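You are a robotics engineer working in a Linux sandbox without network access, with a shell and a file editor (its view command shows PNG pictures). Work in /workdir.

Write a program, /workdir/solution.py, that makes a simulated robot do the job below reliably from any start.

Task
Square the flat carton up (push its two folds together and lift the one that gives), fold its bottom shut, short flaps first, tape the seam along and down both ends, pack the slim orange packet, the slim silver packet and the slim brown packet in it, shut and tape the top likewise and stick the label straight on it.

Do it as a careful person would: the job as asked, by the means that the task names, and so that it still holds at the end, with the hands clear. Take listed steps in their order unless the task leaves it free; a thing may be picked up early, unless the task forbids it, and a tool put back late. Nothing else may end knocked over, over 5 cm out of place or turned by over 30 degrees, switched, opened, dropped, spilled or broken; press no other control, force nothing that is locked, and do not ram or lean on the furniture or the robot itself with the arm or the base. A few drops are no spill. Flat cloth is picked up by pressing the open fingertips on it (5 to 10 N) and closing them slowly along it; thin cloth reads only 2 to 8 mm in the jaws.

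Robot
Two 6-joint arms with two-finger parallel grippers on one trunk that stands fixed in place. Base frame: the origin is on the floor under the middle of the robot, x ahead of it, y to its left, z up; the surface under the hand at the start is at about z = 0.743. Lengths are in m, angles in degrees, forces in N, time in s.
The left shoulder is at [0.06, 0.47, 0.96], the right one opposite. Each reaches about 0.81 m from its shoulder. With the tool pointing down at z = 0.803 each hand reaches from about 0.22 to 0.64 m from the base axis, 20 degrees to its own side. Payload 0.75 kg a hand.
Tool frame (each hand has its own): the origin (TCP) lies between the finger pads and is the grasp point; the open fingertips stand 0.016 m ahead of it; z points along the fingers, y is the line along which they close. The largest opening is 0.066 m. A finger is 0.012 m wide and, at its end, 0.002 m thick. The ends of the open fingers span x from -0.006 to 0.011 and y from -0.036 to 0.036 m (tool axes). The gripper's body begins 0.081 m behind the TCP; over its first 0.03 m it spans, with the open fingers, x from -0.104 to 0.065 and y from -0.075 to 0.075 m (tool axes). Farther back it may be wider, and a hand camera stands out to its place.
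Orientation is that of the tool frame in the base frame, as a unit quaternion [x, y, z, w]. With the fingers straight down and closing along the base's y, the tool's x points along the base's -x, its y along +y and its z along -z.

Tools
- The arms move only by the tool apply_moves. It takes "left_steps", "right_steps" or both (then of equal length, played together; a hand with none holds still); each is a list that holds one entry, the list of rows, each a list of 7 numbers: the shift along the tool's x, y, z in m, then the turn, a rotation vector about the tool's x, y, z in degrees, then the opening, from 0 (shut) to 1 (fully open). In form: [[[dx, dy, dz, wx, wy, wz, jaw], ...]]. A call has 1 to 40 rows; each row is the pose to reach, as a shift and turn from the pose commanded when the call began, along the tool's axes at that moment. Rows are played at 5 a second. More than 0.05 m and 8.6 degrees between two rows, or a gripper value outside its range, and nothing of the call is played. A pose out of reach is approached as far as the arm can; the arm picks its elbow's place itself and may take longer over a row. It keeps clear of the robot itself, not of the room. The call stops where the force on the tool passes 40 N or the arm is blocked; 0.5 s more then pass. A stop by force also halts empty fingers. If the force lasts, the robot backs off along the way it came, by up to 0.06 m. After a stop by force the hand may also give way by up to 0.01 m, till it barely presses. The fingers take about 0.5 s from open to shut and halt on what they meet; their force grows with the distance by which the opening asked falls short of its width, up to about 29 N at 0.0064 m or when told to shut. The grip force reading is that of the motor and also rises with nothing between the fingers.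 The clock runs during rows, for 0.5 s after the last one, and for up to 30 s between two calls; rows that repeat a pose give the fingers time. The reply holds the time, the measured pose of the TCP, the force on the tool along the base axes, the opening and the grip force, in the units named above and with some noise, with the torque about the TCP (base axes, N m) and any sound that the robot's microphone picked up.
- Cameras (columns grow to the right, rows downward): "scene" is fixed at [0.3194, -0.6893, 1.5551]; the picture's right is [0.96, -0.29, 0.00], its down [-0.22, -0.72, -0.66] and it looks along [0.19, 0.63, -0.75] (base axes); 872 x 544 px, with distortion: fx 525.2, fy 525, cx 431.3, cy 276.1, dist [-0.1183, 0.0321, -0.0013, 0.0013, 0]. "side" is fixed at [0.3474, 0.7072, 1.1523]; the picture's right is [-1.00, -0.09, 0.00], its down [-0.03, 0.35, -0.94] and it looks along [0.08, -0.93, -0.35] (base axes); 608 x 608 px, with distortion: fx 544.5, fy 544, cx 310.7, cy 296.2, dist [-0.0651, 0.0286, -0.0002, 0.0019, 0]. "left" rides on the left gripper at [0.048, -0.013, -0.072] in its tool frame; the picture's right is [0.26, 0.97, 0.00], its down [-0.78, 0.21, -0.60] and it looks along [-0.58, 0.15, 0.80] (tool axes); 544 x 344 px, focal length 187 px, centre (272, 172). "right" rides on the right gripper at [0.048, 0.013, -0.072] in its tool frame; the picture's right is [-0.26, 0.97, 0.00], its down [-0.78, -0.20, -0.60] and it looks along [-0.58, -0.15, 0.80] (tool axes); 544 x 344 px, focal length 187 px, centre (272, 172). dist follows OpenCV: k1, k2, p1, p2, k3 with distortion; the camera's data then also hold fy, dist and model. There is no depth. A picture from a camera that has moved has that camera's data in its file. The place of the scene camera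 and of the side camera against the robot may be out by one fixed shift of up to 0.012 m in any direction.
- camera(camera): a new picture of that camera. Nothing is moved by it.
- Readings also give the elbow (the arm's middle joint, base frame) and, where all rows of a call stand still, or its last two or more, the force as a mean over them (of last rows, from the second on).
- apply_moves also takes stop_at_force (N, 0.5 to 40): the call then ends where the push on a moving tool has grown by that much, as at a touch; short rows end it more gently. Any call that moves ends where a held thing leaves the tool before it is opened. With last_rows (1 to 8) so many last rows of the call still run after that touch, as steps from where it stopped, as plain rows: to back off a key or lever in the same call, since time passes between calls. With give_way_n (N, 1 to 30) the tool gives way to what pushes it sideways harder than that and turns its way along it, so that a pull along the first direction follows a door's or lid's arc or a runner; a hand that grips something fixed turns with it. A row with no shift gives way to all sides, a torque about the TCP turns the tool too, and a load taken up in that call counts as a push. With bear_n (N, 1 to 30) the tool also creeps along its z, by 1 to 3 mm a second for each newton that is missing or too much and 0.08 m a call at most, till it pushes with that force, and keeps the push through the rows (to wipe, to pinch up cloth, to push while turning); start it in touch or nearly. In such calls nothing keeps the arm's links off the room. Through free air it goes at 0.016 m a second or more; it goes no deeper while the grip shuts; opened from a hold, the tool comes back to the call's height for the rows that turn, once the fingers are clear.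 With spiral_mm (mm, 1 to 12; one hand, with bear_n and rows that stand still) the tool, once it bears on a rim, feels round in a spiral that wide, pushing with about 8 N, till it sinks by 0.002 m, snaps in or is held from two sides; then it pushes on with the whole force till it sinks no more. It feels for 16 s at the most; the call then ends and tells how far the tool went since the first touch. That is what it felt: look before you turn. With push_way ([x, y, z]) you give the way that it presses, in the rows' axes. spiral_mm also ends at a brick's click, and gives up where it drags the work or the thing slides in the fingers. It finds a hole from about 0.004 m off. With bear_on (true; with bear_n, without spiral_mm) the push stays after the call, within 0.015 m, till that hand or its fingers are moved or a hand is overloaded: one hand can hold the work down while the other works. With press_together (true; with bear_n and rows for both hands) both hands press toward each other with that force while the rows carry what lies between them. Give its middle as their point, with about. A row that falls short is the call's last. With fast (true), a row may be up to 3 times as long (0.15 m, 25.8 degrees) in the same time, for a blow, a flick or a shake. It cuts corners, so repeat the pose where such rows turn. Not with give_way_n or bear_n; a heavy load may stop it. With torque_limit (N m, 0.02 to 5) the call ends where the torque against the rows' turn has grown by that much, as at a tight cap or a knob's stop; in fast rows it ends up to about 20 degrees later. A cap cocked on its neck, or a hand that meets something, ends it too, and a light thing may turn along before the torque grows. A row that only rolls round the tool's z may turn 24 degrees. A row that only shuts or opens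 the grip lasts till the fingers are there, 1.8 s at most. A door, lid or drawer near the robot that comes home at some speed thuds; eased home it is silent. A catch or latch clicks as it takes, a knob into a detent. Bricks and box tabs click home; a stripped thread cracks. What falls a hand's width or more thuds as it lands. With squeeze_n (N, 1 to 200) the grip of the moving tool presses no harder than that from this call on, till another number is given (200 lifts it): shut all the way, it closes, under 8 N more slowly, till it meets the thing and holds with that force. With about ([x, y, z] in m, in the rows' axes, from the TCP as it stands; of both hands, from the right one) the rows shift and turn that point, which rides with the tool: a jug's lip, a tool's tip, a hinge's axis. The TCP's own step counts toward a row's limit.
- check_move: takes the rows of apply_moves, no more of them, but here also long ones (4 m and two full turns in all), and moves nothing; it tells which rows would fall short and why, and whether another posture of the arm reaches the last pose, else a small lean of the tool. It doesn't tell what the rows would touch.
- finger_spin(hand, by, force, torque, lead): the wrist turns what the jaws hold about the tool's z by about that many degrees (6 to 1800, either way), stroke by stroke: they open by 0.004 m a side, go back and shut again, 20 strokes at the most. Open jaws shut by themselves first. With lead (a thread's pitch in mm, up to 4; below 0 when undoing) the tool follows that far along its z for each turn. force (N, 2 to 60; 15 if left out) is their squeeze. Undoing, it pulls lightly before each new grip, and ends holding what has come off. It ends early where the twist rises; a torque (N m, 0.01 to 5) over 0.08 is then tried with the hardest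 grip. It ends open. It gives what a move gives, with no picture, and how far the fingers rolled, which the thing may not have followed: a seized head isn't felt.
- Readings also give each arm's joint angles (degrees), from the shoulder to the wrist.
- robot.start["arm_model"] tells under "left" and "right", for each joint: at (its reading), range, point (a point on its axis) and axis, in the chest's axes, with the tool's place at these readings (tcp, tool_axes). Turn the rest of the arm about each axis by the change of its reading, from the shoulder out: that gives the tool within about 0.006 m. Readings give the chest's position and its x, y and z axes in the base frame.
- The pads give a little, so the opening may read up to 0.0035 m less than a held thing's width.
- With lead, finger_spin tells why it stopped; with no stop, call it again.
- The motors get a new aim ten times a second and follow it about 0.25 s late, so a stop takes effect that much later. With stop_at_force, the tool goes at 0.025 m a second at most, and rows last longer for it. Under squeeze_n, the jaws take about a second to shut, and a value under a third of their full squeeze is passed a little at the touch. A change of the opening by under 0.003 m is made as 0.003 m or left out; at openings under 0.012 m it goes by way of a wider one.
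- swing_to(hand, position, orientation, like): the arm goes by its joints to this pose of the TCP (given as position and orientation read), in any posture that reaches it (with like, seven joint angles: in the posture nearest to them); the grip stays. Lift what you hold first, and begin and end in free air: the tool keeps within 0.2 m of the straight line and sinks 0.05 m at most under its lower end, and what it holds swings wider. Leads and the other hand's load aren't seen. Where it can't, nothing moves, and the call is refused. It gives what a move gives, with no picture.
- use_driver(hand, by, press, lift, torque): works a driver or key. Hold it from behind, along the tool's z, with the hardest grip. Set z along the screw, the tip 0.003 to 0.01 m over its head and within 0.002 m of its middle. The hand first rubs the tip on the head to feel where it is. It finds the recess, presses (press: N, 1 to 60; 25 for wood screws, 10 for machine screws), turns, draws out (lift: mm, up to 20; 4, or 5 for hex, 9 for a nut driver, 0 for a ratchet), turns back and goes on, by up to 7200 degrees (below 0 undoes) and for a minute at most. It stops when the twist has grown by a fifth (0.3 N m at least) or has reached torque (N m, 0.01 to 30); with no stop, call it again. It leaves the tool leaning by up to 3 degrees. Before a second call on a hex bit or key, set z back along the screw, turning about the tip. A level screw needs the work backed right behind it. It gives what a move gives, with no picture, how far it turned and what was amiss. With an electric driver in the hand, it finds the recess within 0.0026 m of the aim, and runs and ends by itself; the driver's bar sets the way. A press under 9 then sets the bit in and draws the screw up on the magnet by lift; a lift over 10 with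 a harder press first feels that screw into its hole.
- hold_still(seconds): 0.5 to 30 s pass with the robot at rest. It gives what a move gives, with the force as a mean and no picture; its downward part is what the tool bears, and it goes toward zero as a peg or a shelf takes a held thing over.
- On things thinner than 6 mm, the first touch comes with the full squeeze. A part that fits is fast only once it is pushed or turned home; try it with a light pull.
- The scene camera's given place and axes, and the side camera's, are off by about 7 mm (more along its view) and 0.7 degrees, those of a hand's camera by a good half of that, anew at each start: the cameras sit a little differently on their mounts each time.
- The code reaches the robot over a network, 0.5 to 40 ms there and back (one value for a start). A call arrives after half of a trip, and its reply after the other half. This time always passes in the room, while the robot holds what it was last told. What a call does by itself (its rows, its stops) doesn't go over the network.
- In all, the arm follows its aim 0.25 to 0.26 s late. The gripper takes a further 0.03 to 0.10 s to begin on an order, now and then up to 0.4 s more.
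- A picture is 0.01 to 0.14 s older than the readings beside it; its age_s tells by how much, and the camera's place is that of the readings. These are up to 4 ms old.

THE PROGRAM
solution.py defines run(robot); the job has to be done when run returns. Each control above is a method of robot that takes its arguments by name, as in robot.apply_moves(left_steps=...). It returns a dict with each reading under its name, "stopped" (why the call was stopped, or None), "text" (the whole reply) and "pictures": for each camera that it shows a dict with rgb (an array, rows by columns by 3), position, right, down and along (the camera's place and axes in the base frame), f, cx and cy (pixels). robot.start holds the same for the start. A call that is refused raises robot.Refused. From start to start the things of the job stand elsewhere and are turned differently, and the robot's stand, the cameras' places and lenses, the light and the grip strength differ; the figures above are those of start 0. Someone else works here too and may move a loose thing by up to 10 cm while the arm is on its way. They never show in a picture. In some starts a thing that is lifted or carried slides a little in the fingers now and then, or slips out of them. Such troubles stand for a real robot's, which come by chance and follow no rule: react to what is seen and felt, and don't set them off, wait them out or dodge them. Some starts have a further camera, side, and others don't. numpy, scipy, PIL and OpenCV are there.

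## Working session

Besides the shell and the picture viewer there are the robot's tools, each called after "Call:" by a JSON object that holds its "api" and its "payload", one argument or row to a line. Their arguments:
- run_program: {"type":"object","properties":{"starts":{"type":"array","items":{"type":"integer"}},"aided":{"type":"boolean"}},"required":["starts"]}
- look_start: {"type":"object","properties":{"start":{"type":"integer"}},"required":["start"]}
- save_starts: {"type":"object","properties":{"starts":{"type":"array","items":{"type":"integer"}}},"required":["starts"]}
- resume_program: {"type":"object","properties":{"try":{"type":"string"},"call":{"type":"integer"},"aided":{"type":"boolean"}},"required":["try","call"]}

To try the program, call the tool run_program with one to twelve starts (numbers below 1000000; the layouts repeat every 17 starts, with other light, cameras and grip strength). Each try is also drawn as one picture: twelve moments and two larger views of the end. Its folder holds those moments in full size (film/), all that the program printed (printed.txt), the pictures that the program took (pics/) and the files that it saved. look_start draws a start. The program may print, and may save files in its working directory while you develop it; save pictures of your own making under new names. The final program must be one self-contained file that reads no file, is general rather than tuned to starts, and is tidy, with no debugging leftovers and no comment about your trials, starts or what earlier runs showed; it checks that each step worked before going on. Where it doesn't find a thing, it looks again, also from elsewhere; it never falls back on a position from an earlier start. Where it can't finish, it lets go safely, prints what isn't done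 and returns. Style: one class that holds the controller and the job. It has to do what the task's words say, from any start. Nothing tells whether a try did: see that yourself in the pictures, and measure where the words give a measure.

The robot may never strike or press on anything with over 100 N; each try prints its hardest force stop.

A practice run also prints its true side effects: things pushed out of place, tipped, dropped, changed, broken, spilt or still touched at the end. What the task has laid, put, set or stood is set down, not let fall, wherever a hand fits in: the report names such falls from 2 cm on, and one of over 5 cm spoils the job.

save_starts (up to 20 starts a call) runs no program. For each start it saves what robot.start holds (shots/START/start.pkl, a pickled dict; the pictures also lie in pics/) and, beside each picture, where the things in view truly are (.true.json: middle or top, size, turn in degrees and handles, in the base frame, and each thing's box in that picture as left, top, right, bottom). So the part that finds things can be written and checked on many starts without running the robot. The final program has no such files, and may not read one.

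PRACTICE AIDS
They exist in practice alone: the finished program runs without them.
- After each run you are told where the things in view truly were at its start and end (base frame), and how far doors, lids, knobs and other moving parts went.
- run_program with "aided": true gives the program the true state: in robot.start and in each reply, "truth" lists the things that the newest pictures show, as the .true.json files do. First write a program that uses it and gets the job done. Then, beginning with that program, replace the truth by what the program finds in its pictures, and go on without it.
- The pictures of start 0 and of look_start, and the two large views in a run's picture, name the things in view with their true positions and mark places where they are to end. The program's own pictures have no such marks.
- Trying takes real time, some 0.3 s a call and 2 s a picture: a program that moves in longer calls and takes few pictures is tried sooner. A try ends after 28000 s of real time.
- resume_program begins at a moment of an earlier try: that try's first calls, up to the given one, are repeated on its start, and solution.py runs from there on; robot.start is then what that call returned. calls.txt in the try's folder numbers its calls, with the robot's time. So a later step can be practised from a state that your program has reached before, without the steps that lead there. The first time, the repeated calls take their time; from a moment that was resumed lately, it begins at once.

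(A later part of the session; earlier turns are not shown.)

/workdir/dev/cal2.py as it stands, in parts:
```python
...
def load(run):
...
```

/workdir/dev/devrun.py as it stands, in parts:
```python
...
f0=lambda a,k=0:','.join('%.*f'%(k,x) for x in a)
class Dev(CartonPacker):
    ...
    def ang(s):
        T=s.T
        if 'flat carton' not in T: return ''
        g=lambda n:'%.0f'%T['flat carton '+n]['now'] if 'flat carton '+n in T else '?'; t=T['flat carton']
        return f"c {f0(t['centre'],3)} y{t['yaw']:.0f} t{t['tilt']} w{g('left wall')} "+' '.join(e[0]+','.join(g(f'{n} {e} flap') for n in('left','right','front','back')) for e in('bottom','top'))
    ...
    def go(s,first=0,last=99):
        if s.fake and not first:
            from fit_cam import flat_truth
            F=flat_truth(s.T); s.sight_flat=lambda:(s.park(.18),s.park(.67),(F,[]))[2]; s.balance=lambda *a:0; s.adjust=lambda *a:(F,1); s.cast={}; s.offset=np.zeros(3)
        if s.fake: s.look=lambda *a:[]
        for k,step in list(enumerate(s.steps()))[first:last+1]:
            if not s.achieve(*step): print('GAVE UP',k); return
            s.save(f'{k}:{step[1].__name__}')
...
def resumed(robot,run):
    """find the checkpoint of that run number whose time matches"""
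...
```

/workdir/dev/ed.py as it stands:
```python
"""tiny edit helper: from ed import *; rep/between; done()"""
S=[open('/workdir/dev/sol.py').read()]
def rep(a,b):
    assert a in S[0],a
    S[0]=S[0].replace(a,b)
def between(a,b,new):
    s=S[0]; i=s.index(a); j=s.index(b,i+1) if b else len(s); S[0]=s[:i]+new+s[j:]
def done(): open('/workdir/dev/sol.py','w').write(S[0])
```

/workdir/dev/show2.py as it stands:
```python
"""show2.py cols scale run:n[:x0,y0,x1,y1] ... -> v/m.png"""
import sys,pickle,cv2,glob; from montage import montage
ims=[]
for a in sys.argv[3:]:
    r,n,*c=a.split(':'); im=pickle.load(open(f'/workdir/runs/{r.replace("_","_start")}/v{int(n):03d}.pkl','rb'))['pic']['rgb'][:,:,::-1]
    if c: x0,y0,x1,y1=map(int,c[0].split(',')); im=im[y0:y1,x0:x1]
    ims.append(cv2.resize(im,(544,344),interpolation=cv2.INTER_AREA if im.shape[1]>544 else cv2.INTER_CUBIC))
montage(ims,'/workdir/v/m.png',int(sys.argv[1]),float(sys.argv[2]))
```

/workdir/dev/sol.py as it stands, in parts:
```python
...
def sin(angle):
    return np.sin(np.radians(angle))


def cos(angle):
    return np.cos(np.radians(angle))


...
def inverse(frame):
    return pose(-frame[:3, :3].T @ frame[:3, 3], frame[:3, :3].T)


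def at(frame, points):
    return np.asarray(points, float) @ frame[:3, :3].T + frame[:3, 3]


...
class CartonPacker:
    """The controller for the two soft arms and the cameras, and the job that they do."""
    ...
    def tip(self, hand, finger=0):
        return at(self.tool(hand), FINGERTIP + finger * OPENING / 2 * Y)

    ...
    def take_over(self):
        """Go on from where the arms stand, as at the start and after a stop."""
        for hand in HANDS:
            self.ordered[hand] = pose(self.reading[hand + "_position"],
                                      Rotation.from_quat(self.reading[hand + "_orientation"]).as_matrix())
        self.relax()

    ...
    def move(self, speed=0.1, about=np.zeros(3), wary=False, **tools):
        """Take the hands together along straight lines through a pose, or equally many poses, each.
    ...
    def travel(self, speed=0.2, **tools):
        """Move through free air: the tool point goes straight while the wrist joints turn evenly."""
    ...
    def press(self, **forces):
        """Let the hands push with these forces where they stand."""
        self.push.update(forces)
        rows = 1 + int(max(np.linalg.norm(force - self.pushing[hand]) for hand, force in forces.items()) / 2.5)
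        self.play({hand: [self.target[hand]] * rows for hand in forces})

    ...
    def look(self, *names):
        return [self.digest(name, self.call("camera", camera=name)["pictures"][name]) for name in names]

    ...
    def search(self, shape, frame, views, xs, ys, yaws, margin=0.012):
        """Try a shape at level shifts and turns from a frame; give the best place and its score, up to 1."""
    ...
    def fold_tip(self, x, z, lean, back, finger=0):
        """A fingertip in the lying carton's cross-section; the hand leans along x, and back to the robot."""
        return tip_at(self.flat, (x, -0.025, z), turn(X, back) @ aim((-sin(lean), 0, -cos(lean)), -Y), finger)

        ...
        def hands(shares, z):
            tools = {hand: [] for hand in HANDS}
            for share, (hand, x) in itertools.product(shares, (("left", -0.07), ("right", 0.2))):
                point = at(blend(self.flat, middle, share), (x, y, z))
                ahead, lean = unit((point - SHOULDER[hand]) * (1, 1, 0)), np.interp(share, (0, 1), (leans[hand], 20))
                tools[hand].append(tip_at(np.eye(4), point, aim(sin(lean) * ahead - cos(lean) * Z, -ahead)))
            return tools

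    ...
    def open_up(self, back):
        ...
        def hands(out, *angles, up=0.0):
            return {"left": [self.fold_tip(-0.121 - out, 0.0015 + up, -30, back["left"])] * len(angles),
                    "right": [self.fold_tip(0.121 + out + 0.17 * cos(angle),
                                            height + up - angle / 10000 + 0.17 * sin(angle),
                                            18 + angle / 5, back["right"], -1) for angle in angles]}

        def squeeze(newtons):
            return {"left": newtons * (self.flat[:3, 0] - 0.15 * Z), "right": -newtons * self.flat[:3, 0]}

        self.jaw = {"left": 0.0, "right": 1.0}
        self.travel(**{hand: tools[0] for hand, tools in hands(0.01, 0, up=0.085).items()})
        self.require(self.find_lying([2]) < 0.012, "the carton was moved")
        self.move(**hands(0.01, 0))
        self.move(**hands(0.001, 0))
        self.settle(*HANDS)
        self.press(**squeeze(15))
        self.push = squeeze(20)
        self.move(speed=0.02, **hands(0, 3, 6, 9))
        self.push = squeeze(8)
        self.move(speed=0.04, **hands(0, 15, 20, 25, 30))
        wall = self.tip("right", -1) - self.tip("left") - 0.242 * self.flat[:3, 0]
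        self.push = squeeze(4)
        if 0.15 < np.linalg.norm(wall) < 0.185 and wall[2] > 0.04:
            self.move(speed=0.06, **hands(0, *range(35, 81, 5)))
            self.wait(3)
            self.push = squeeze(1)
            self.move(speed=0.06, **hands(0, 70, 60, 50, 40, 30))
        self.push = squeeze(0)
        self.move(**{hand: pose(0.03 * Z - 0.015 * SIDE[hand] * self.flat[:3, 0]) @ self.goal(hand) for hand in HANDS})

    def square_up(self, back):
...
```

View /workdir/v/m.png

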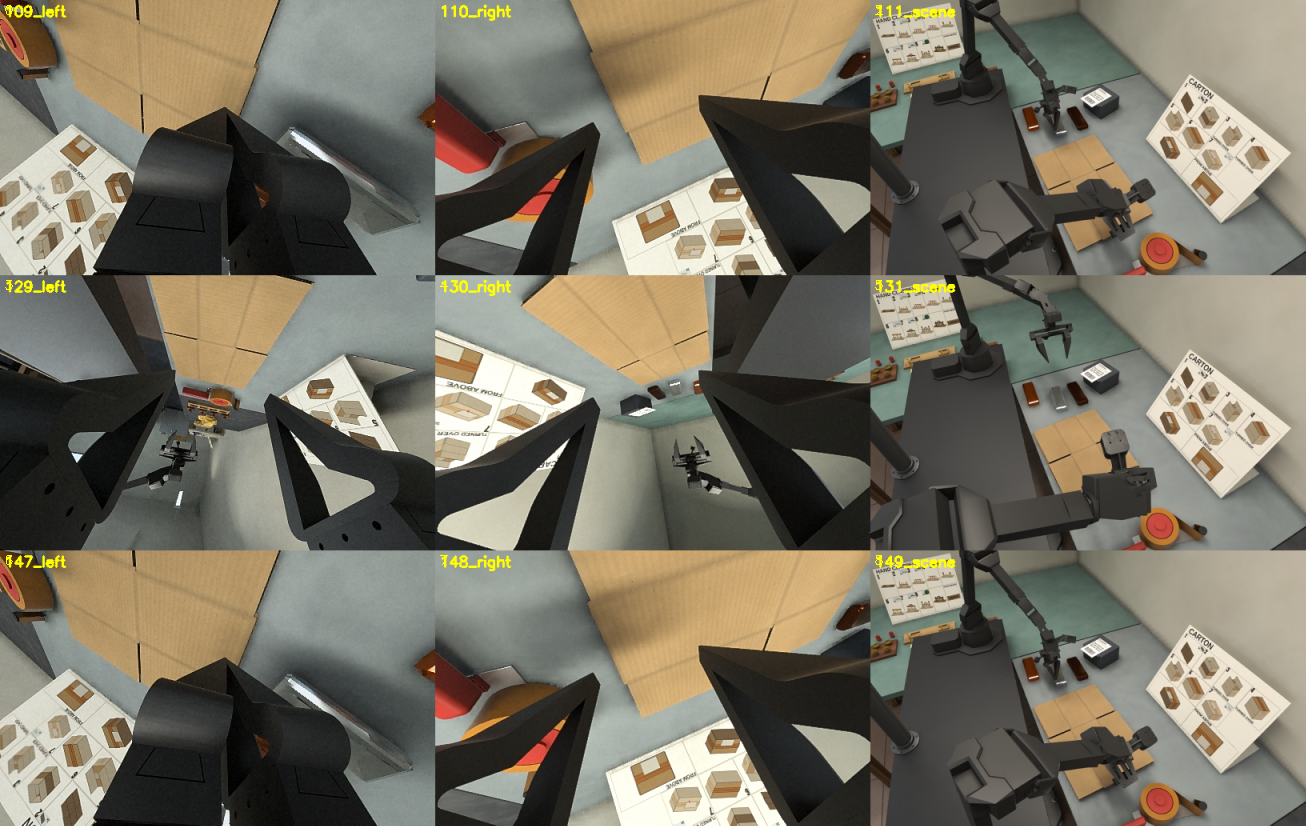

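View /workdir/runs/096_start95/film/04_182s.png

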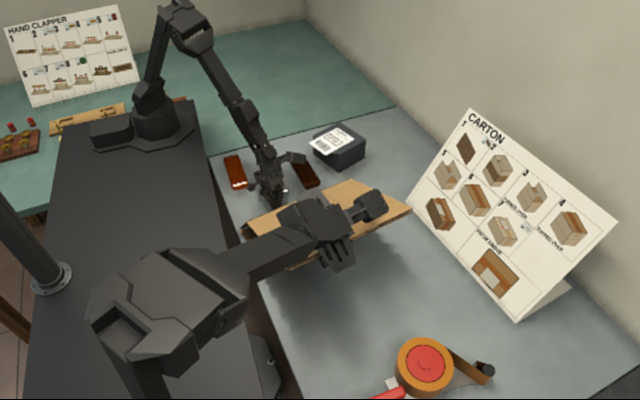

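```bash
cd /workdir/dev; cat > exp.py <<'EOF'
from devrun import *
def run(robot):
    s=Dev(robot,('097_start95',87)); s.take_over()
    F=s.flat
    print(robot.start['time_s'],s.ang())
    for h,f in (('left',0),('right',-1)): print(h,f0(at(inverse(F),s.tip(h,f))*1000,1),f0(s.reading[h+'_wrist_force']))
    s.look('left','right','side')
EOF
cat stub.py
```

```text
import sys, traceback
def run(robot):
    sys.path.insert(0,'/workdir/dev')
    src=open('/workdir/dev/exp.py').read()
    open('exp_used.py','w').write(src)
    g={}
    out=sys.stdout; sys.stdout=open('out.txt','w',buffering=1)
    try:
        exec(compile(src,'exp.py','exec'),g)
        g['run'](robot)
    except Exception:
        print('EXC',[f'{f.name}:{f.lineno}' for f in traceback.extract_tb(sys.exc_info()[2])][2:],traceback.format_exc().splitlines()[-1][:200]); print(traceback.format_exc()[-80:],file=out)
    sys.stdout=out
```

Call:
{"api": "resume_program", "payload": {
  "try": "096_start95",
  "call": 101,
  "aided": true
}}

```text
start 95: the program ran to its end; ended at 175 s after 3 calls; force stops 0; side effects: parcel is still touched; parcel right is still touched; parcel left is still touched; picture: runs/098_start95/film.png
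truly, at the start (base frame, m): flat carton middle [0.363, -0.004, 0.735], turned -82.0 degrees; slim orange packet middle [0.249, 0.307, 0.745], turned 91.0 degrees; flat carton inside top [0.319, -0.01, 0.822], turned -82.0 degrees; slim silver packet middle [0.355, 0.239, 0.745], turned -92.0 degrees; slim brown packet middle [0.442, 0.243, 0.745], turned -85.0 degrees; label middle [0.538, 0.274, 0.809], turned -69.0 degrees; flat carton left bottom flap middle [0.269, 0.018, 0.742], turned to 0.0 degrees (shut 90.0, open 0.0); flat carton front bottom flap middle [0.27, -0.017, 0.735], turned to 0.0 degrees (shut 90.0, open 0.0); flat carton left wall middle [0.358, 0.031, 0.742], turned to 2.0 degrees (shut 90.0, open 0.0); label feeder middle [0.563, 0.283, 0.771], turned -69.0 degrees; flat carton back bottom flap middle [0.294, -0.186, 0.745], turned to 0.0 degrees (shut 90.0, open 0.0); flat carton left top flap middle [0.447, 0.043, 0.742], turned to 0.0 degrees (shut 90.0, open 0.0); flat carton back wall middle [0.387, -0.172, 0.745], turned to 178.0 degrees (shut 90.0, open 0.0); flat carton front top flap middle [0.456, 0.009, 0.735], turned to 0.0 degrees (shut 90.0, open 0.0); flat carton right bottom flap middle [0.303, -0.22, 0.738], turned to -0.0 degrees (shut 90.0, open 0.0); flat carton right wall middle [0.392, -0.207, 0.738], turned to 2.0 degrees (shut 90.0, open 0.0)
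truly, at the end (base frame, m): flat carton middle [0.365, -0.004, 0.735], turned -82.0 degrees; slim orange packet middle [0.249, 0.307, 0.745], turned 91.0 degrees; flat carton inside top [0.321, -0.01, 0.822], turned -82.0 degrees; slim silver packet middle [0.355, 0.239, 0.745], turned -92.0 degrees; slim brown packet middle [0.442, 0.243, 0.745], turned -85.0 degrees; label middle [0.538, 0.274, 0.809], turned -69.0 degrees; flat carton left wall middle [0.359, 0.044, 0.784], turned to 31.8 degrees (shut 90.0, open 0.0); flat carton right wall middle [0.391, -0.196, 0.781], turned to 31.8 degrees (shut 90.0, open 0.0); flat carton back wall middle [0.385, -0.147, 0.829], turned to 148.2 degrees (shut 90.0, open 0.0); flat carton right bottom flap middle [0.302, -0.208, 0.78], turned to -0.0 degrees (shut 90.0, open 0.0); flat carton left bottom flap middle [0.27, 0.032, 0.784], turned to 0.0 degrees (shut 90.0, open 0.0); flat carton back bottom flap middle [0.292, -0.16, 0.829], turned to 0.0 degrees (shut 90.0, open 0.0); flat carton left top flap middle [0.448, 0.056, 0.784], turned to 0.0 degrees (shut 90.0, open 0.0); flat carton right top flap middle [0.481, -0.183, 0.78], turned to -0.0 degrees (shut 90.0, open 0.0); flat carton front bottom flap middle [0.272, -0.017, 0.735], turned to 0.0 degrees (shut 90.0, open 0.0); flat carton back top flap middle [0.478, -0.134, 0.829], turned to 0.0 degrees (shut 90.0, open 0.0)
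truly, parts that move: flat carton left bottom flap turns from 90 (shut) to 0 (open) degrees: 0 at the start, 0 to 0 on the way, 0 at the end; flat carton front bottom flap turns from 90 (shut) to 0 (open) degrees: 0 at the start, 0 to 0 on the way, 0 at the end; flat carton left wall turns from 90 (shut) to 0 (open) degrees: 2 at the start, 2 to 31.8 on the way, 31.8 at the end; flat carton back bottom flap turns from 90 (shut) to 0 (open) degrees: 0 at the start, 0 to 0 on the way, 0 at the end; flat carton left top flap turns from 90 (shut) to 0 (open) degrees: 0 at the start, 0 to 0 on the way, 0 at the end; flat carton back wall turns from 90 (shut) to 0 (open) degrees: 178 at the start, 148.2 to 178 on the way, 148.2 at the end; flat carton front top flap turns from 90 (shut) to 0 (open) degrees: 0 at the start, 0 to 0 on the way, 0 at the end; flat carton right bottom flap turns from 90 (shut) to 0 (open) degrees: -0 at the start, -0 to -0 on the way, -0 at the end
```

Call:
{"api": "resume_program", "payload": {
  "try": "096_start95",
  "call": 102,
  "aided": true
}}

```text
start 95: the program ran to its end; ended at 179 s after 3 calls; force stops 0; side effects: parcel right is still touched; parcel left is still touched; parcel back bottom is still touched; picture: runs/099_start95/film.png
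truly, at the start (base frame, m): flat carton middle [0.363, -0.004, 0.735], turned -82.0 degrees; slim orange packet middle [0.249, 0.307, 0.745], turned 91.0 degrees; flat carton inside top [0.319, -0.01, 0.822], turned -82.0 degrees; slim silver packet middle [0.355, 0.239, 0.745], turned -92.0 degrees; slim brown packet middle [0.442, 0.243, 0.745], turned -85.0 degrees; label middle [0.538, 0.274, 0.809], turned -69.0 degrees; flat carton left bottom flap middle [0.269, 0.018, 0.742], turned to 0.0 degrees (shut 90.0, open 0.0); flat carton front bottom flap middle [0.27, -0.017, 0.735], turned to 0.0 degrees (shut 90.0, open 0.0); flat carton left wall middle [0.358, 0.031, 0.742], turned to 2.0 degrees (shut 90.0, open 0.0); label feeder middle [0.563, 0.283, 0.771], turned -69.0 degrees; flat carton back bottom flap middle [0.294, -0.186, 0.745], turned to 0.0 degrees (shut 90.0, open 0.0); flat carton left top flap middle [0.447, 0.043, 0.742], turned to 0.0 degrees (shut 90.0, open 0.0); flat carton back wall middle [0.387, -0.172, 0.745], turned to 178.0 degrees (shut 90.0, open 0.0); flat carton front top flap middle [0.456, 0.009, 0.735], turned to 0.0 degrees (shut 90.0, open 0.0); flat carton right bottom flap middle [0.303, -0.22, 0.738], turned to -0.0 degrees (shut 90.0, open 0.0); flat carton right wall middle [0.392, -0.207, 0.738], turned to 2.0 degrees (shut 90.0, open 0.0)
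truly, at the end (base frame, m): flat carton middle [0.369, 0.007, 0.785], turned -80.0 degrees; slim orange packet middle [0.249, 0.307, 0.745], turned 91.0 degrees; flat carton inside top [0.317, 0.034, 0.864], turned -80.0 degrees; slim silver packet middle [0.355, 0.239, 0.745], turned -92.0 degrees; slim brown packet middle [0.442, 0.243, 0.745], turned -85.0 degrees; label middle [0.538, 0.274, 0.809], turned -69.0 degrees; flat carton right wall middle [0.397, -0.152, 0.903], turned to 28.5 degrees (shut 90.0, open 0.0); flat carton back wall middle [0.386, -0.093, 0.924], turned to 151.6 degrees (shut 90.0, open 0.0); flat carton right bottom flap middle [0.309, -0.169, 0.902], turned to -0.0 degrees (shut 90.0, open 0.0); flat carton back bottom flap middle [0.294, -0.11, 0.922], turned to 0.5 degrees (shut 90.0, open 0.0); flat carton left wall middle [0.357, 0.066, 0.806], turned to 28.5 degrees (shut 90.0, open 0.0); flat carton left bottom flap middle [0.269, 0.049, 0.805], turned to 0.0 degrees (shut 90.0, open 0.0); flat carton right top flap middle [0.486, -0.135, 0.904], turned to -0.0 degrees (shut 90.0, open 0.0); flat carton back top flap middle [0.478, -0.075, 0.925], turned to 0.0 degrees (shut 90.0, open 0.0); flat carton left top flap middle [0.446, 0.083, 0.807], turned to 0.0 degrees (shut 90.0, open 0.0); flat carton front bottom flap middle [0.277, -0.01, 0.784], turned to 0.0 degrees (shut 90.0, open 0.0)
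truly, parts that move: flat carton left bottom flap turns from 90 (shut) to 0 (open) degrees: 0 at the start, 0 to 0 on the way, 0 at the end; flat carton front bottom flap turns from 90 (shut) to 0 (open) degrees: 0 at the start, 0 to 0 on the way, 0 at the end; flat carton left wall turns from 90 (shut) to 0 (open) degrees: 2 at the start, 2 to 31.7 on the way, 28.5 at the end; flat carton back bottom flap turns from 90 (shut) to 0 (open) degrees: 0 at the start, 0 to 0.5 on the way, 0.5 at the end; flat carton left top flap turns from 90 (shut) to 0 (open) degrees: 0 at the start, 0 to 0 on the way, 0 at the end; flat carton back wall turns from 90 (shut) to 0 (open) degrees: 178 at the start, 148.3 to 178 on the way, 151.6 at the end; flat carton front top flap turns from 90 (shut) to 0 (open) degrees: 0 at the start, 0 to 0 on the way, 0 at the end; flat carton right bottom flap turns from 90 (shut) to 0 (open) degrees: -0 at the start, -0 to -0 on the way, -0 at the end
```

```bash
cd /workdir/dev; cat /workdir/runs/098_start95/out.txt /workdir/runs/099_start95/out.txt; ./py show2.py 3 0.9 098_95:1 098_95:2 098_95:3 099_95:1 099_95:2 099_95:3
```

```text
174.4 c 0.365,-0.004,0.735 y-82 t0 w32 b0,-0,0,0 t0,-0,0,0
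left -121.3,-23.6,0.6 -2,8,-1
right 267.2,-26.0,90.7 -0,-8,0
178.9 c 0.369,0.007,0.785 y-80 t24 w28 b0,-0,0,0 t0,-0,0,0
left -121.6,-23.7,0.7 -2,7,1
right 154.4,-24.9,165.3 -3,-11,4Traceback (most recent call last):
  File "/workdir/dev/show2.py", line 5, in <module>
    r,n,*c=a.split(':'); im=pickle.load(open(f'/workdir/runs/{r.replace("_","_start")}/v{int(n):03d}.pkl','rb'))['pic']['rgb'][:,:,::-1]
                                        ~~~~^^^^^^^^^^^^^^^^^^^^^^^^^^^^^^^^^^^^^^^^^^^^^^^^^^^^^^^^^^^^^^^^^^^
FileNotFoundError: [Errno 2] No such file or directory: '/workdir/runs/098_start95/v001.pkl'
```

View /workdir/v/m.png

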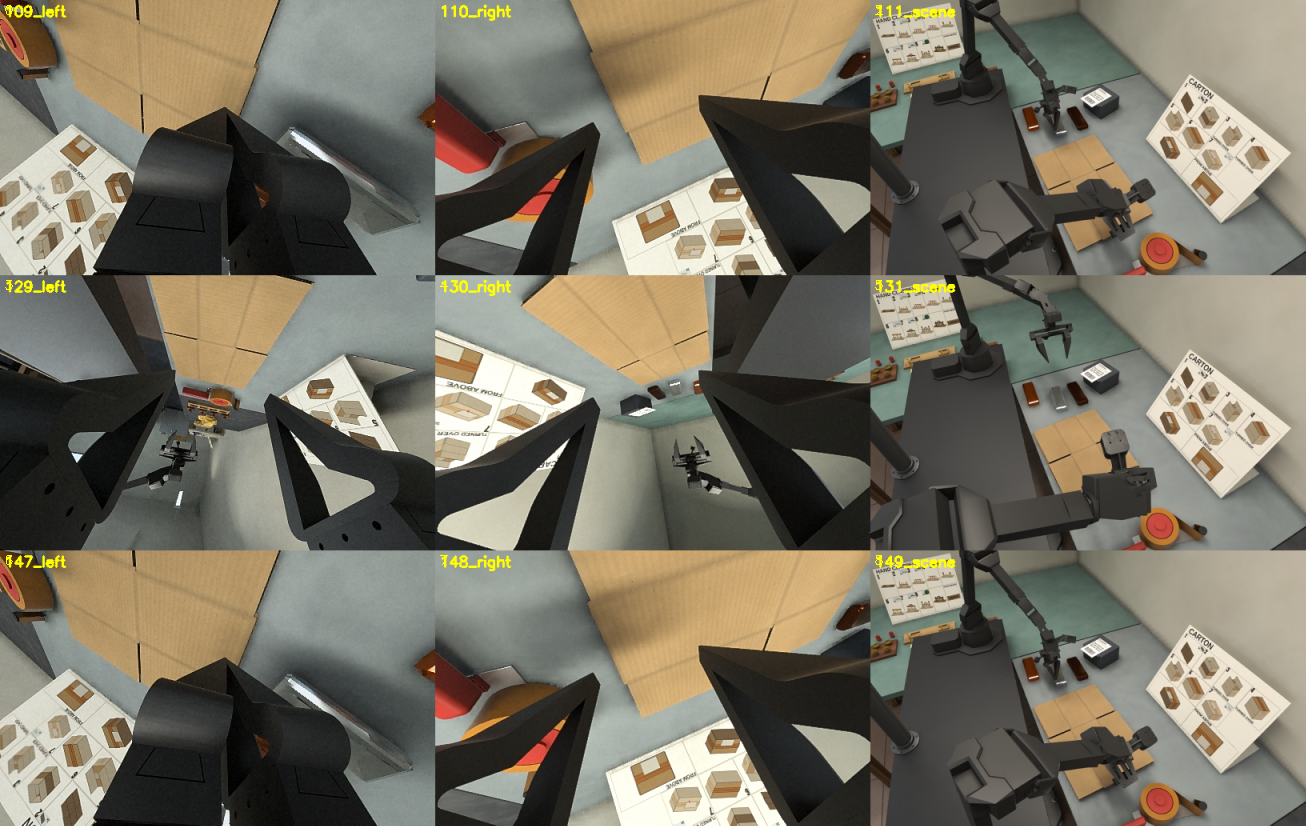

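```bash
cd /workdir/dev; ./py show2.py 3 0.9 098_95:88 098_95:89 098_95:90 099_95:88 099_95:89 099_95:90
```

```text
(no output)
```

View /workdir/v/m.png

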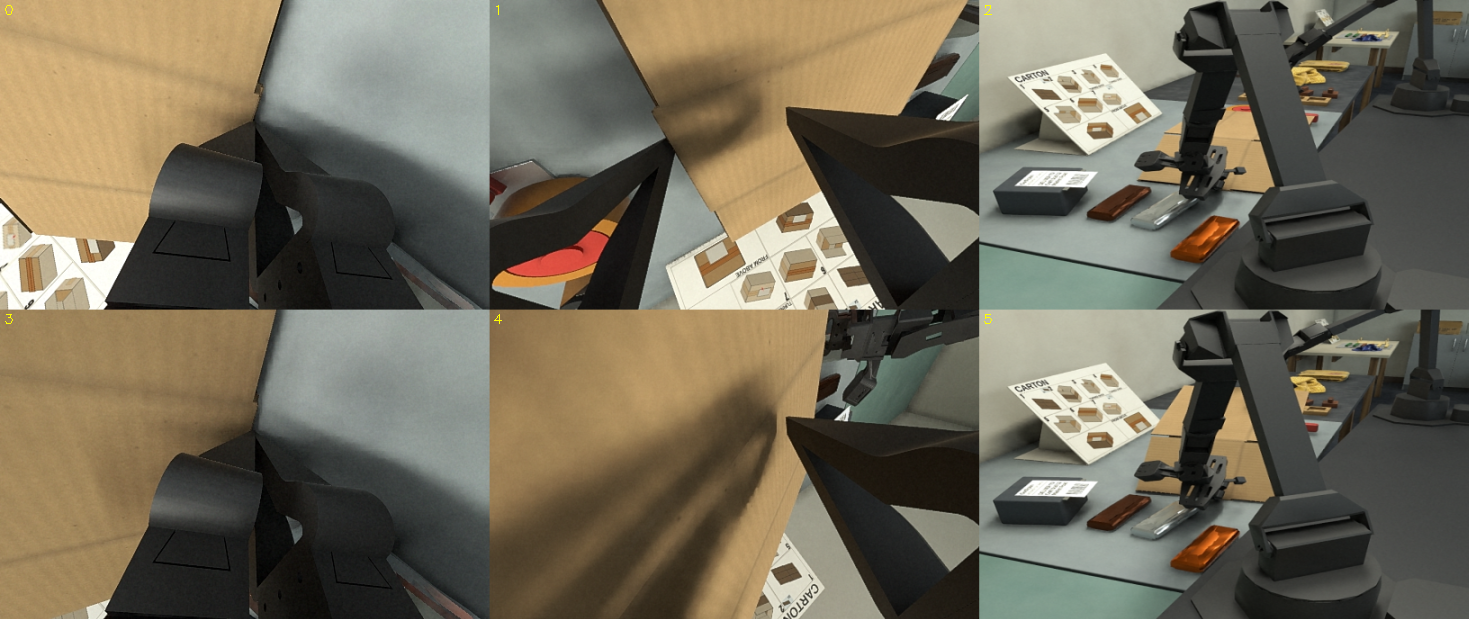

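```bash
cd /workdir/dev; cat > e_tmp.py <<'EOF'
from ed import *
rep("""                                            18 + angle / 5, back["right"], -1) for angle in angles]}""",
"""                                            max(18 - angle / 4, 10), back["right"], -1) for angle in angles]}""")
done()
EOF
./py e_tmp.py; cat > exp.py <<'EOF'
from devrun import *
import json
def run(robot):
    s,k=resumed(robot,'097')
    q=json.load(open('/workdir/dev/queue.json')); dz=q.pop(0); json.dump(q,open('/workdir/dev/queue.json','w'))
    print('dz',dz)
    old=s.fold_tip
    Dev.fold_tip=lambda s,x,z,lean,back,finger=0:CartonPacker.fold_tip(s,x,z+dz*(finger==-1),lean,back,finger)
    s.go(k,2)
EOF
echo '[0,-0.003,-0.006,0.002]' > queue.json
```

```text
(no output)
```

Call:
{"api": "resume_program", "payload": {
  "try": "097_start95",
  "call": 87,
  "aided": true
}}

```text
start 95: the program ran to its end; ended at 191 s after 23 calls; force stops 0; side effects: none; picture: runs/100_start95/film.png
truly, at the start (base frame, m): flat carton middle [0.363, -0.004, 0.735], turned -82.0 degrees; slim orange packet middle [0.249, 0.307, 0.745], turned 91.0 degrees; flat carton inside top [0.319, -0.01, 0.822], turned -82.0 degrees; slim silver packet middle [0.355, 0.239, 0.745], turned -92.0 degrees; slim brown packet middle [0.442, 0.243, 0.745], turned -85.0 degrees; label middle [0.538, 0.274, 0.809], turned -69.0 degrees; flat carton left bottom flap middle [0.269, 0.018, 0.742], turned to 0.0 degrees (shut 90.0, open 0.0); flat carton front bottom flap middle [0.27, -0.017, 0.735], turned to 0.0 degrees (shut 90.0, open 0.0); flat carton left wall middle [0.358, 0.031, 0.742], turned to 2.0 degrees (shut 90.0, open 0.0); label feeder middle [0.563, 0.283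, 0.771], turned -69.0 degrees; flat carton back bottom flap middle [0.294, -0.186, 0.745], turned to 0.0 degrees (shut 90.0, open 0.0); flat carton left top flap middle [0.447, 0.043, 0.742], turned to 0.0 degrees (shut 90.0, open 0.0); flat carton back wall middle [0.387, -0.172, 0.745], turned to 178.0 degrees (shut 90.0, open 0.0); flat carton front top flap middle [0.456, 0.009, 0.735], turned to 0.0 degrees (shut 90.0, open 0.0); flat carton right bottom flap middle [0.303, -0.22, 0.738], turned to -0.0 degrees (shut 90.0, open 0.0); flat carton right wall middle [0.392, -0.207, 0.738], turned to 2.0 degrees (shut 90.0, open 0.0)
truly, at the end (base frame, m): flat carton middle [0.365, -0.004, 0.735], turned -82.0 degrees; slim orange packet middle [0.249, 0.307, 0.745], turned 91.0 degrees; flat carton inside top [0.321, -0.011, 0.822], turned -82.0 degrees; slim silver packet middle [0.355, 0.239, 0.745], turned -92.0 degrees; slim brown packet middle [0.442, 0.243, 0.745], turned -85.0 degrees; label middle [0.538, 0.274, 0.809], turned -69.0 degrees; flat carton back bottom flap middle [0.294, -0.169, 0.814], turned to 0.0 degrees (shut 90.0, open 0.0); flat carton back wall middle [0.387, -0.156, 0.814], turned to 154.0 degrees (shut 90.0, open 0.0); flat carton right bottom flap middle [0.304, -0.212, 0.773], turned to -0.0 degrees (shut 90.0, open 0.0); flat carton right wall middle [0.393, -0.2, 0.773], turned to 26.0 degrees (shut 90.0, open 0.0); flat carton left wall middle [0.359, 0.04, 0.776], turned to 26.0 degrees (shut 90.0, open 0.0); red tape gun middle [0.448, -0.409, 0.763], turned 2.0 degrees; flat carton left top flap middle [0.448, 0.052, 0.776], turned to 0.0 degrees (shut 90.0, open 0.0); flat carton back top flap middle [0.48, -0.142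, 0.814], turned to 0.0 degrees (shut 90.0, open 0.0); flat carton left bottom flap middle [0.27, 0.027, 0.776], turned to 0.0 degrees (shut 90.0, open 0.0); flat carton right top flap middle [0.482, -0.187, 0.773], turned to -0.0 degrees (shut 90.0, open 0.0)
truly, parts that move: flat carton left bottom flap turns from 90 (shut) to 0 (open) degrees: 0 at the start, 0 to 0 on the way, 0 at the end; flat carton front bottom flap turns from 90 (shut) to 0 (open) degrees: 0 at the start, 0 to 0 on the way, 0 at the end; flat carton left wall turns from 90 (shut) to 0 (open) degrees: 2 at the start, 2 to 80.6 on the way, 26 at the end; flat carton back bottom flap turns from 90 (shut) to 0 (open) degrees: 0 at the start, 0 to 0 on the way, 0 at the end; flat carton left top flap turns from 90 (shut) to 0 (open) degrees: 0 at the start, 0 to 0 on the way, 0 at the end; flat carton back wall turns from 90 (shut) to 0 (open) degrees: 178 at the start, 99.4 to 178 on the way, 154 at the end; flat carton front top flap turns from 90 (shut) to 0 (open) degrees: 0 at the start, 0 to 0 on the way, -0 at the end; flat carton right bottom flap turns from 90 (shut) to 0 (open) degrees: -0 at the start, -0 to -0 on the way, -0 at the end
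```

Call:
{"api": "resume_program", "payload": {
  "try": "097_start95",
  "call": 87,
  "aided": true
}}

```text
start 95: the program ran to its end; ended at 235 s after 49 calls; force stops 0; side effects: none; picture: runs/101_start95/film.png
truly, at the start (base frame, m): flat carton middle [0.363, -0.004, 0.735], turned -82.0 degrees; slim orange packet middle [0.249, 0.307, 0.745], turned 91.0 degrees; flat carton inside top [0.319, -0.01, 0.822], turned -82.0 degrees; slim silver packet middle [0.355, 0.239, 0.745], turned -92.0 degrees; slim brown packet middle [0.442, 0.243, 0.745], turned -85.0 degrees; label middle [0.538, 0.274, 0.809], turned -69.0 degrees; flat carton left bottom flap middle [0.269, 0.018, 0.742], turned to 0.0 degrees (shut 90.0, open 0.0); flat carton front bottom flap middle [0.27, -0.017, 0.735], turned to 0.0 degrees (shut 90.0, open 0.0); flat carton left wall middle [0.358, 0.031, 0.742], turned to 2.0 degrees (shut 90.0, open 0.0); label feeder middle [0.563, 0.283, 0.771], turned -69.0 degrees; flat carton back bottom flap middle [0.294, -0.186, 0.745], turned to 0.0 degrees (shut 90.0, open 0.0); flat carton left top flap middle [0.447, 0.043, 0.742], turned to 0.0 degrees (shut 90.0, open 0.0); flat carton back wall middle [0.387, -0.172, 0.745], turned to 178.0 degrees (shut 90.0, open 0.0); flat carton front top flap middle [0.456, 0.009, 0.735], turned to 0.0 degrees (shut 90.0, open 0.0); flat carton right bottom flap middle [0.303, -0.22, 0.738], turned to -0.0 degrees (shut 90.0, open 0.0); flat carton right wall middle [0.392, -0.207, 0.738], turned to 2.0 degrees (shut 90.0, open 0.0)
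truly, at the end (base frame, m): flat carton middle [0.371, -0.009, 0.735], turned -77.0 degrees; slim orange packet middle [0.249, 0.307, 0.745], turned 91.0 degrees; flat carton inside top [0.328, -0.019, 0.822], turned -77.0 degrees; slim silver packet middle [0.355, 0.239, 0.745], turned -92.0 degrees; slim brown packet middle [0.442, 0.243, 0.745], turned -85.0 degrees; label middle [0.538, 0.274, 0.809], turned -69.0 degrees; flat carton back bottom flap middle [0.313, -0.179, 0.812], turned to 0.3 degrees (shut 90.0, open 0.0); flat carton right bottom flap middle [0.327, -0.221, 0.772], turned to -0.0 degrees (shut 90.0, open 0.0); flat carton back wall middle [0.405, -0.158, 0.812], turned to 154.5 degrees (shut 90.0, open 0.0); flat carton right wall middle [0.415, -0.202, 0.772], turned to 25.5 degrees (shut 90.0, open 0.0); flat carton left wall middle [0.361, 0.034, 0.776], turned to 25.5 degrees (shut 90.0, open 0.0); red tape gun middle [0.448, -0.409, 0.763], turned 2.0 degrees; flat carton left top flap middle [0.449, 0.054, 0.776], turned to 0.2 degrees (shut 90.0, open 0.0); flat carton back top flap middle [0.496, -0.138, 0.812], turned to 0.3 degrees (shut 90.0, open 0.0); flat carton left bottom flap middle [0.274, 0.014, 0.776], turned to -0.0 degrees (shut 90.0, open 0.0); flat carton right top flap middle [0.502, -0.182, 0.772], turned to -0.0 degrees (shut 90.0, open 0.0)
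truly, parts that move: flat carton left bottom flap turns from 90 (shut) to 0 (open) degrees: 0 at the start, 0 to 0 on the way, -0 at the end; flat carton front bottom flap turns from 90 (shut) to 0 (open) degrees: 0 at the start, 0 to 0.1 on the way, 0.1 at the end; flat carton left wall turns from 90 (shut) to 0 (open) degrees: 2 at the start, 2 to 79.5 on the way, 25.5 at the end; flat carton back bottom flap turns from 90 (shut) to 0 (open) degrees: 0 at the start, 0 to 0.3 on the way, 0.3 at the end; flat carton left top flap turns from 90 (shut) to 0 (open) degrees: 0 at the start, 0 to 0.3 on the way, 0.2 at the end; flat carton back wall turns from 90 (shut) to 0 (open) degrees: 178 at the start, 100.5 to 178 on the way, 154.5 at the end; flat carton front top flap turns from 90 (shut) to 0 (open) degrees: 0 at the start, 0 to 1.1 on the way, 1.1 at the end; flat carton right bottom flap turns from 90 (shut) to 0 (open) degrees: -0 at the start, -0 to -0 on the way, -0 at the end
```

Call:
{"api": "resume_program", "payload": {
  "try": "097_start95",
  "call": 87,
  "aided": true
}}

```text
start 95: the program ran to its end; ended at 191 s after 23 calls; force stops 0; side effects: none; picture: runs/102_start95/film.png
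truly, at the start (base frame, m): flat carton middle [0.363, -0.004, 0.735], turned -82.0 degrees; slim orange packet middle [0.249, 0.307, 0.745], turned 91.0 degrees; flat carton inside top [0.319, -0.01, 0.822], turned -82.0 degrees; slim silver packet middle [0.355, 0.239, 0.745], turned -92.0 degrees; slim brown packet middle [0.442, 0.243, 0.745], turned -85.0 degrees; label middle [0.538, 0.274, 0.809], turned -69.0 degrees; flat carton left bottom flap middle [0.269, 0.018, 0.742], turned to 0.0 degrees (shut 90.0, open 0.0); flat carton front bottom flap middle [0.27, -0.017, 0.735], turned to 0.0 degrees (shut 90.0, open 0.0); flat carton left wall middle [0.358, 0.031, 0.742], turned to 2.0 degrees (shut 90.0, open 0.0); label feeder middle [0.563, 0.283, 0.771], turned -69.0 degrees; flat carton back bottom flap middle [0.294, -0.186, 0.745], turned to 0.0 degrees (shut 90.0, open 0.0); flat carton left top flap middle [0.447, 0.043, 0.742], turned to 0.0 degrees (shut 90.0, open 0.0); flat carton back wall middle [0.387, -0.172, 0.745], turned to 178.0 degrees (shut 90.0, open 0.0); flat carton front top flap middle [0.456, 0.009, 0.735], turned to 0.0 degrees (shut 90.0, open 0.0); flat carton right bottom flap middle [0.303, -0.22, 0.738], turned to -0.0 degrees (shut 90.0, open 0.0); flat carton right wall middle [0.392, -0.207, 0.738], turned to 2.0 degrees (shut 90.0, open 0.0)
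truly, at the end (base frame, m): flat carton middle [0.362, 0.0, 0.735], turned -83.0 degrees; slim orange packet middle [0.249, 0.307, 0.745], turned 91.0 degrees; flat carton inside top [0.318, -0.006, 0.822], turned -83.0 degrees; slim silver packet middle [0.355, 0.239, 0.745], turned -92.0 degrees; slim brown packet middle [0.442, 0.243, 0.745], turned -85.0 degrees; label middle [0.538, 0.274, 0.809], turned -69.0 degrees; flat carton back bottom flap middle [0.289, -0.163, 0.815], turned to 0.0 degrees (shut 90.0, open 0.0); flat carton back wall middle [0.382, -0.151, 0.815], turned to 153.5 degrees (shut 90.0, open 0.0); flat carton right bottom flap middle [0.298, -0.207, 0.774], turned to -0.0 degrees (shut 90.0, open 0.0); flat carton right wall middle [0.388, -0.196, 0.774], turned to 26.5 degrees (shut 90.0, open 0.0); flat carton left wall middle [0.357, 0.044, 0.777], turned to 26.5 degrees (shut 90.0, open 0.0); flat carton left top flap middle [0.446, 0.055, 0.777], turned to 0.0 degrees (shut 90.0, open 0.0); red tape gun middle [0.448, -0.409, 0.763], turned 2.0 degrees; flat carton back top flap middle [0.475, -0.139, 0.815], turned to 0.0 degrees (shut 90.0, open 0.0); flat carton left bottom flap middle [0.268, 0.033, 0.777], turned to 0.0 degrees (shut 90.0, open 0.0); flat carton right top flap middle [0.477, -0.184, 0.774], turned to 0.0 degrees (shut 90.0, open 0.0)
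truly, parts that move: flat carton left bottom flap turns from 90 (shut) to 0 (open) degrees: 0 at the start, 0 to 0 on the way, 0 at the end; flat carton front bottom flap turns from 90 (shut) to 0 (open) degrees: 0 at the start, 0 to 1.3 on the way, 1.1 at the end; flat carton left wall turns from 90 (shut) to 0 (open) degrees: 2 at the start, 2 to 81.7 on the way, 26.5 at the end; flat carton back bottom flap turns from 90 (shut) to 0 (open) degrees: 0 at the start, 0 to 0 on the way, 0 at the end; flat carton left top flap turns from 90 (shut) to 0 (open) degrees: 0 at the start, 0 to 0 on the way, 0 at the end; flat carton back wall turns from 90 (shut) to 0 (open) degrees: 178 at the start, 98.3 to 178 on the way, 153.5 at the end; flat carton front top flap turns from 90 (shut) to 0 (open) degrees: 0 at the start, 0 to 0.1 on the way, 0.1 at the end; flat carton right bottom flap turns from 90 (shut) to 0 (open) degrees: -0 at the start, -0 to -0 on the way, -0 at the end
```

```bash
cd /workdir/dev; for r in 100 101 102; do grep -v '  > ' /workdir/runs/${r}_start95/out.txt; grep open_up /workdir/runs/${r}_start95/log.txt | grep -v -e settle -e travel | grep '|' | cut -c1-125; done
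```

```text
dz 0
  lying 93 err 5,3,1 0.6 skew 2 score 0.54
  lying 110 err 3,6,1 1.4 skew 26 score 0.57
CK 110 2:open_carton t 191.0 c 0.365,-0.004,0.735 y-82 t0 w26 b0,-0,0,0 t0,-0,-0,0
94 open_up:883 move | l e -1,1,-1 F -4,4,5 w0 | r e 0,-1,-1 F 1,0,1 w66 | c 0.363,-0.004,0.735 y-82 t0 w2 b0,-0,0,0 t0,-0,0,0
95 open_up:884 move | l e 2,6,-1 F -5,11,12 w0 | r e -0,-2,-1 F -2,-1,1 w66 | c 0.363,-0.004,0.735 y-82 t0 w2 b0,-0,0,0 t0,-0
99 open_up:886 press | l e 1,0,2 F -0,11,0 w0 | r e 2,4,1 F -0,-13,1 w66 | c 0.364,-0.002,0.735 y-81 t0 w2 b0,-0,0,0 t0,-0,0,
100 open_up:888 move | l e 3,-0,3 F -3,19,-0 w0 | r e 3,2,3 F 2,-19,-0 w66 | c 0.366,-0.004,0.736 y-81 t0 w12 b0,-0,0,0 t0,-0
101 open_up:890 move | l e 3,-1,3 F -1,8,-1 w0 | r e 2,0,3 F 1,-8,-0 w66 | c 0.366,-0.006,0.737 y-82 t1 w32 b0,-0,0,0 t0,-0,0
102 open_up:894 move | l e 2,1,3 F -1,7,-1 w0 | r e 2,-3,5 F -4,-10,6 w66 | c 0.366,-0.006,0.737 y-82 t1 w81 b0,-0,0,0 t0,-0,
103 open_up:895 wait | c 0.366,-0.006,0.737 y-82 t1 w81 b0,-0,0,0 t0,-0,0,0
104 open_up:897 move | l e 3,0,3 F 1,2,0 w0 | r e 1,-1,0 F 2,-2,3 w66 | c 0.366,-0.004,0.736 y-82 t0 w30 b0,-0,0,0 t0,-0,0,0
105 open_up:899 move | l e 1,-1,1 F 1,-2,-2 w0 | r e -0,2,-1 F -0,-1,-3 w66 | c 0.365,-0.004,0.735 y-82 t0 w26 b0,-0,0,0 t0,-
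dz -0.003
  lying 93 err 5,3,1 0.6 skew 2 score 0.54
   >> 102 open_up:894 move stopped in row 14 (right hand): the arm was blocked (hand on something outside); the commanded pose is now the measured one
!! 102 ['open_carton:1483', 'open_up:894', 'move:509'] c 0.371,0.007,0.777 y-79 t20 w2 b0,-0,0,0 t0,-0,0,0
Couldn't open the carton: stopped in row 14 (right hand): the arm was blocked (hand on something outside); the commanded pose is now the measured one
  lying 113 err 4,3,1 0.3 skew 2 score 0.71
  lying 119 err 4,2,1 0.2 skew 2 score 0.55
  lying 136 err 3,6,1 0.7 skew 26 score 0.62
CK 136 2:open_carton t 234.8 c 0.371,-0.009,0.735 y-77 t0 w26 b-0,-0,0,0 t0,-0,1,0
94 open_up:883 move | l e -0,1,-1 F -3,3,3 w0 | r e -1,-2,0 F 1,0,2 w66 | c 0.363,-0.004,0.735 y-82 t0 w2 b0,-0,0,0 t0,-0,0,0
95 open_up:884 move | l e 1,6,-1 F -7,13,16 w0 | r e -1,-1,-0 F -2,-1,1 w66 | c 0.363,-0.004,0.735 y-82 t0 w2 b0,-0,0,0 t0,-0
99 open_up:886 press | l e -2,0,-1 F -4,15,2 w0 | r e 1,3,0 F 0,-15,1 w66 | c 0.363,-0.003,0.736 y-81 t0 w2 b0,-0,0,0 t0,-0,0
100 open_up:888 move | l e 0,-1,0 F -6,20,1 w0 | r e 5,-1,2 F 2,-18,-2 w66 | c 0.366,-0.004,0.744 y-81 t4 w2 b0,-0,0,0 t0,-0,
101 open_up:890 move | l e 2,0,-0 F -1,11,0 w0 | r e 9,-12,1 F 2,-13,-0 w66 | c 0.367,-0.001,0.760 y-81 t12 w2 b0,-0,0,0 t0,-
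102 open_up:894 move | l e 2,2,-2 F -2,4,5 w0 | r e 43,-105,-19 F 2,-0,-0 w66 | c 0.371,0.007,0.777 y-79 t20 w2 b0,-0,0,0 t0,
120 open_up:883 move | l e -0,-0,-0 F -3,3,4 w0 | r e 1,-1,-1 F 1,1,1 w66 | c 0.373,-0.003,0.735 y-78 t0 w2 b-0,-0,0,0 t0,-0,
121 open_up:884 move | l e 2,5,0 F -7,13,14 w0 | r e 1,-1,-2 F -3,-1,1 w66 | c 0.373,-0.003,0.735 y-78 t0 w2 b-0,-0,0,0 t0,-0
125 open_up:886 press | l e -3,-4,-1 F -2,15,6 w0 | r e -0,-1,-1 F 2,-14,0 w66 | c 0.371,-0.006,0.736 y-78 t0 w2 b-0,-0,0,0 t
126 open_up:888 move | l e -7,-7,-0 F -6,21,3 w0 | r e 4,-4,1 F 3,-20,-2 w66 | c 0.370,-0.008,0.744 y-77 t4 w2 b-0,-0,0,0 t0,
127 open_up:890 move | l e -5,-9,0 F -2,9,0 w0 | r e 1,-3,4 F 1,-10,1 w66 | c 0.371,-0.011,0.736 y-77 t0 w34 b-0,-0,0,0 t0,-0
128 open_up:894 move | l e -3,-7,1 F -4,12,8 w0 | r e 7,-12,2 F -5,-17,7 w66 | c 0.373,-0.013,0.736 y-76 t1 w80 b-0,-0,0,0 t0
129 open_up:895 wait | c 0.374,-0.013,0.736 y-76 t1 w80 b-0,-0,0,0 t0,-0,1,0
130 open_up:897 move | l e -5,-7,0 F -1,3,2 w0 | r e 3,-3,2 F 1,-4,4 w66 | c 0.372,-0.009,0.735 y-77 t0 w32 b-0,-0,0,0 t0,-0,
131 open_up:899 move | l e -7,-7,-1 F 2,-2,-1 w0 | r e -1,2,1 F -0,-0,-1 w66 | c 0.371,-0.009,0.735 y-77 t0 w26 b-0,-0,0,0 t0
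dz -0.006
  lying 93 err 5,3,1 0.6 skew 2 score 0.54
  lying 110 err 3,6,1 1.9 skew 26 score 0.51
CK 110 2:open_carton t 191.0 c 0.362,0.000,0.735 y-83 t0 w26 b0,-0,1,0 t0,0,0,0
94 open_up:883 move | l e -1,1,-1 F -2,3,2 w0 | r e -0,-1,-0 F 1,0,2 w66 | c 0.363,-0.004,0.735 y-82 t0 w2 b0,-0,0,0 t0,-0,0,
95 open_up:884 move | l e 2,7,-2 F -6,11,13 w0 | r e 3,-9,-0 F -4,-6,6 w66 | c 0.363,-0.004,0.735 y-82 t0 w2 b0,-0,0,0 t0,-0,
99 open_up:886 press | l e 5,3,2 F -0,17,0 w0 | r e 2,6,0 F -1,-19,2 w66 | c 0.366,0.000,0.736 y-82 t0 w2 b0,-0,0,0 t0,-0,0,0
100 open_up:888 move | l e 5,3,2 F -4,24,1 w0 | r e 4,5,2 F 3,-24,0 w66 | c 0.367,-0.001,0.736 y-82 t0 w12 b0,-0,0,0 t0,-0,0,
101 open_up:890 move | l e 5,3,2 F -1,13,-3 w0 | r e 1,6,6 F 0,-15,5 w66 | c 0.367,-0.002,0.736 y-82 t0 w34 b0,-0,0,0 t0,-0,0
102 open_up:894 move | l e 9,8,2 F -2,14,-2 w0 | r e -2,2,4 F -1,-15,4 w66 | c 0.367,-0.004,0.736 y-83 t0 w82 b0,-0,1,0 t0,-0
103 open_up:895 wait | c 0.367,-0.004,0.735 y-83 t0 w82 b0,-0,1,0 t0,-0,0,0
104 open_up:897 move | l e 4,4,2 F -0,6,0 w0 | r e 1,4,2 F 2,-9,7 w66 | c 0.368,-0.001,0.735 y-82 t0 w32 b0,-0,1,0 t0,-0,0,0
105 open_up:899 move | l e 1,0,-0 F 2,-1,-2 w0 | r e -7,16,2 F -1,-1,-2 w66 | c 0.362,0.000,0.735 y-83 t0 w26 b0,-0,1,0 t0,0,
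```

```bash
cd /workdir/dev; cat > e_tmp.py <<'EOF'
from ed import *
rep("""        self.press(**squeeze(15))
        self.push = squeeze(20)
""","""        self.press(**squeeze(15))
        flat_span, self.push = span(), squeeze(20)
""")
rep("""        wall = self.tip("right", -1) - self.tip("left") - 0.242 * self.flat[:3, 0]
        self.push = squeeze(4)
        if 0.15 < np.linalg.norm(wall) < 0.185 and wall[2] > 0.04:
""","""        self.push = squeeze(4)
        if flat_span - span() > 0.006:
""")
rep("""            self.move(speed=0.06, **hands(0, 70, 60, 50, 40, 30))
""","""            self.move(speed=0.06, **hands(0, 70, 60, 50, 40, 30))
        else:
            self.move(speed=0.06, **hands(0, 20, 10, 3))
""")
rep("""        self.jaw = {"left": 0.0, "right": 1.0}
        self.travel(**{hand: tools[0] for hand, tools in hands(0.01, 0, up=0.085).items()})
""","""        def span():
            return np.linalg.norm(self.tip("right", -1) - self.tip("left"))

        self.jaw = {"left": 0.0, "right": 1.0}
        self.travel(**{hand: tools[0] for hand, tools in hands(0.01, 0, up=0.085).items()})
""")
done()
EOF
./py e_tmp.py; cat openstat.py; cat > /tmp/spanstat.py <<'EOF'
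import glob,re,numpy as np
for f in sorted(glob.glob('/workdir/runs/0[89]*_start*/log.txt')):
    L=[l for l in open(f) if ' open_up:' in l and '| r e' in l and '| l e' in l]
    out=[]
    for i,l in enumerate(L):
        if ' press ' in l and i+2<len(L):
            def sp(l,a):
                e=[np.array(list(map(float,m.split(',')))) for m in re.findall(r' e (\S+)',l)]
                y=np.radians(float(re.search(r' y(-?\d+)',l)[1])); u=np.array([np.cos(y),np.sin(y),0]); a=np.radians(a)
                return np.linalg.norm(u*(242+170*np.cos(a))+[0,0,6.5-np.degrees(a)/10+170*np.sin(a)]+e[1]-e[0])
            out.append('%.0f/%.0f w%s'%(sp(l,0)-412,sp(l,0)-sp(L[i+2],30),re.search(r't\d+ w(\d+)',L[i+2])[1]))
    if out: print(f.split('/')[-2][:3]+f.split('/')[-2][9:].rjust(4),*out,end=' | ')
EOF
cd /tmp; /workdir/dev/py spanstat.py
```

```text
import glob,re
for f in sorted(glob.glob('/workdir/runs/0[5-9]*/log.txt')):
    try: src=open(f.replace('log.txt','sol_used.py')).read()
    except: continue
    m=re.search(r'height = \(([\d., ]+)\)\[self.tries',src)
    L=[l for l in open(f) if ' open_up:' in l]; out=[]
    for i,l in enumerate(L):
        if ' press ' in l and i+2<len(L):
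            g=re.findall(r'([lr]) e (\S+) F (\S+)',l); w=re.search(r' t\S+ w(\S+)',L[i+2]).group(1)
            g2=re.findall(r'([lr]) e (\S+) F (\S+)',L[i+1])
            out.append(f"[{'OK ' if int(w)>15 else 'BAD'} lz{g[0][1].split(',')[2]} F{g[0][2].split(',')[2]} rz{g[1][1].split(',')[2]} F{g[1][2].split(',',1)[1]} -> {g2[0][2].split(',')[1]},{g2[1][2].split(',')[1]}]")
    if out: print(f.split('/')[3],m and m.group(1)[:14],*out)
python3.13: can't open file '/workdir/dev/spanstat.py': [Errno 2] No such file or directory
```

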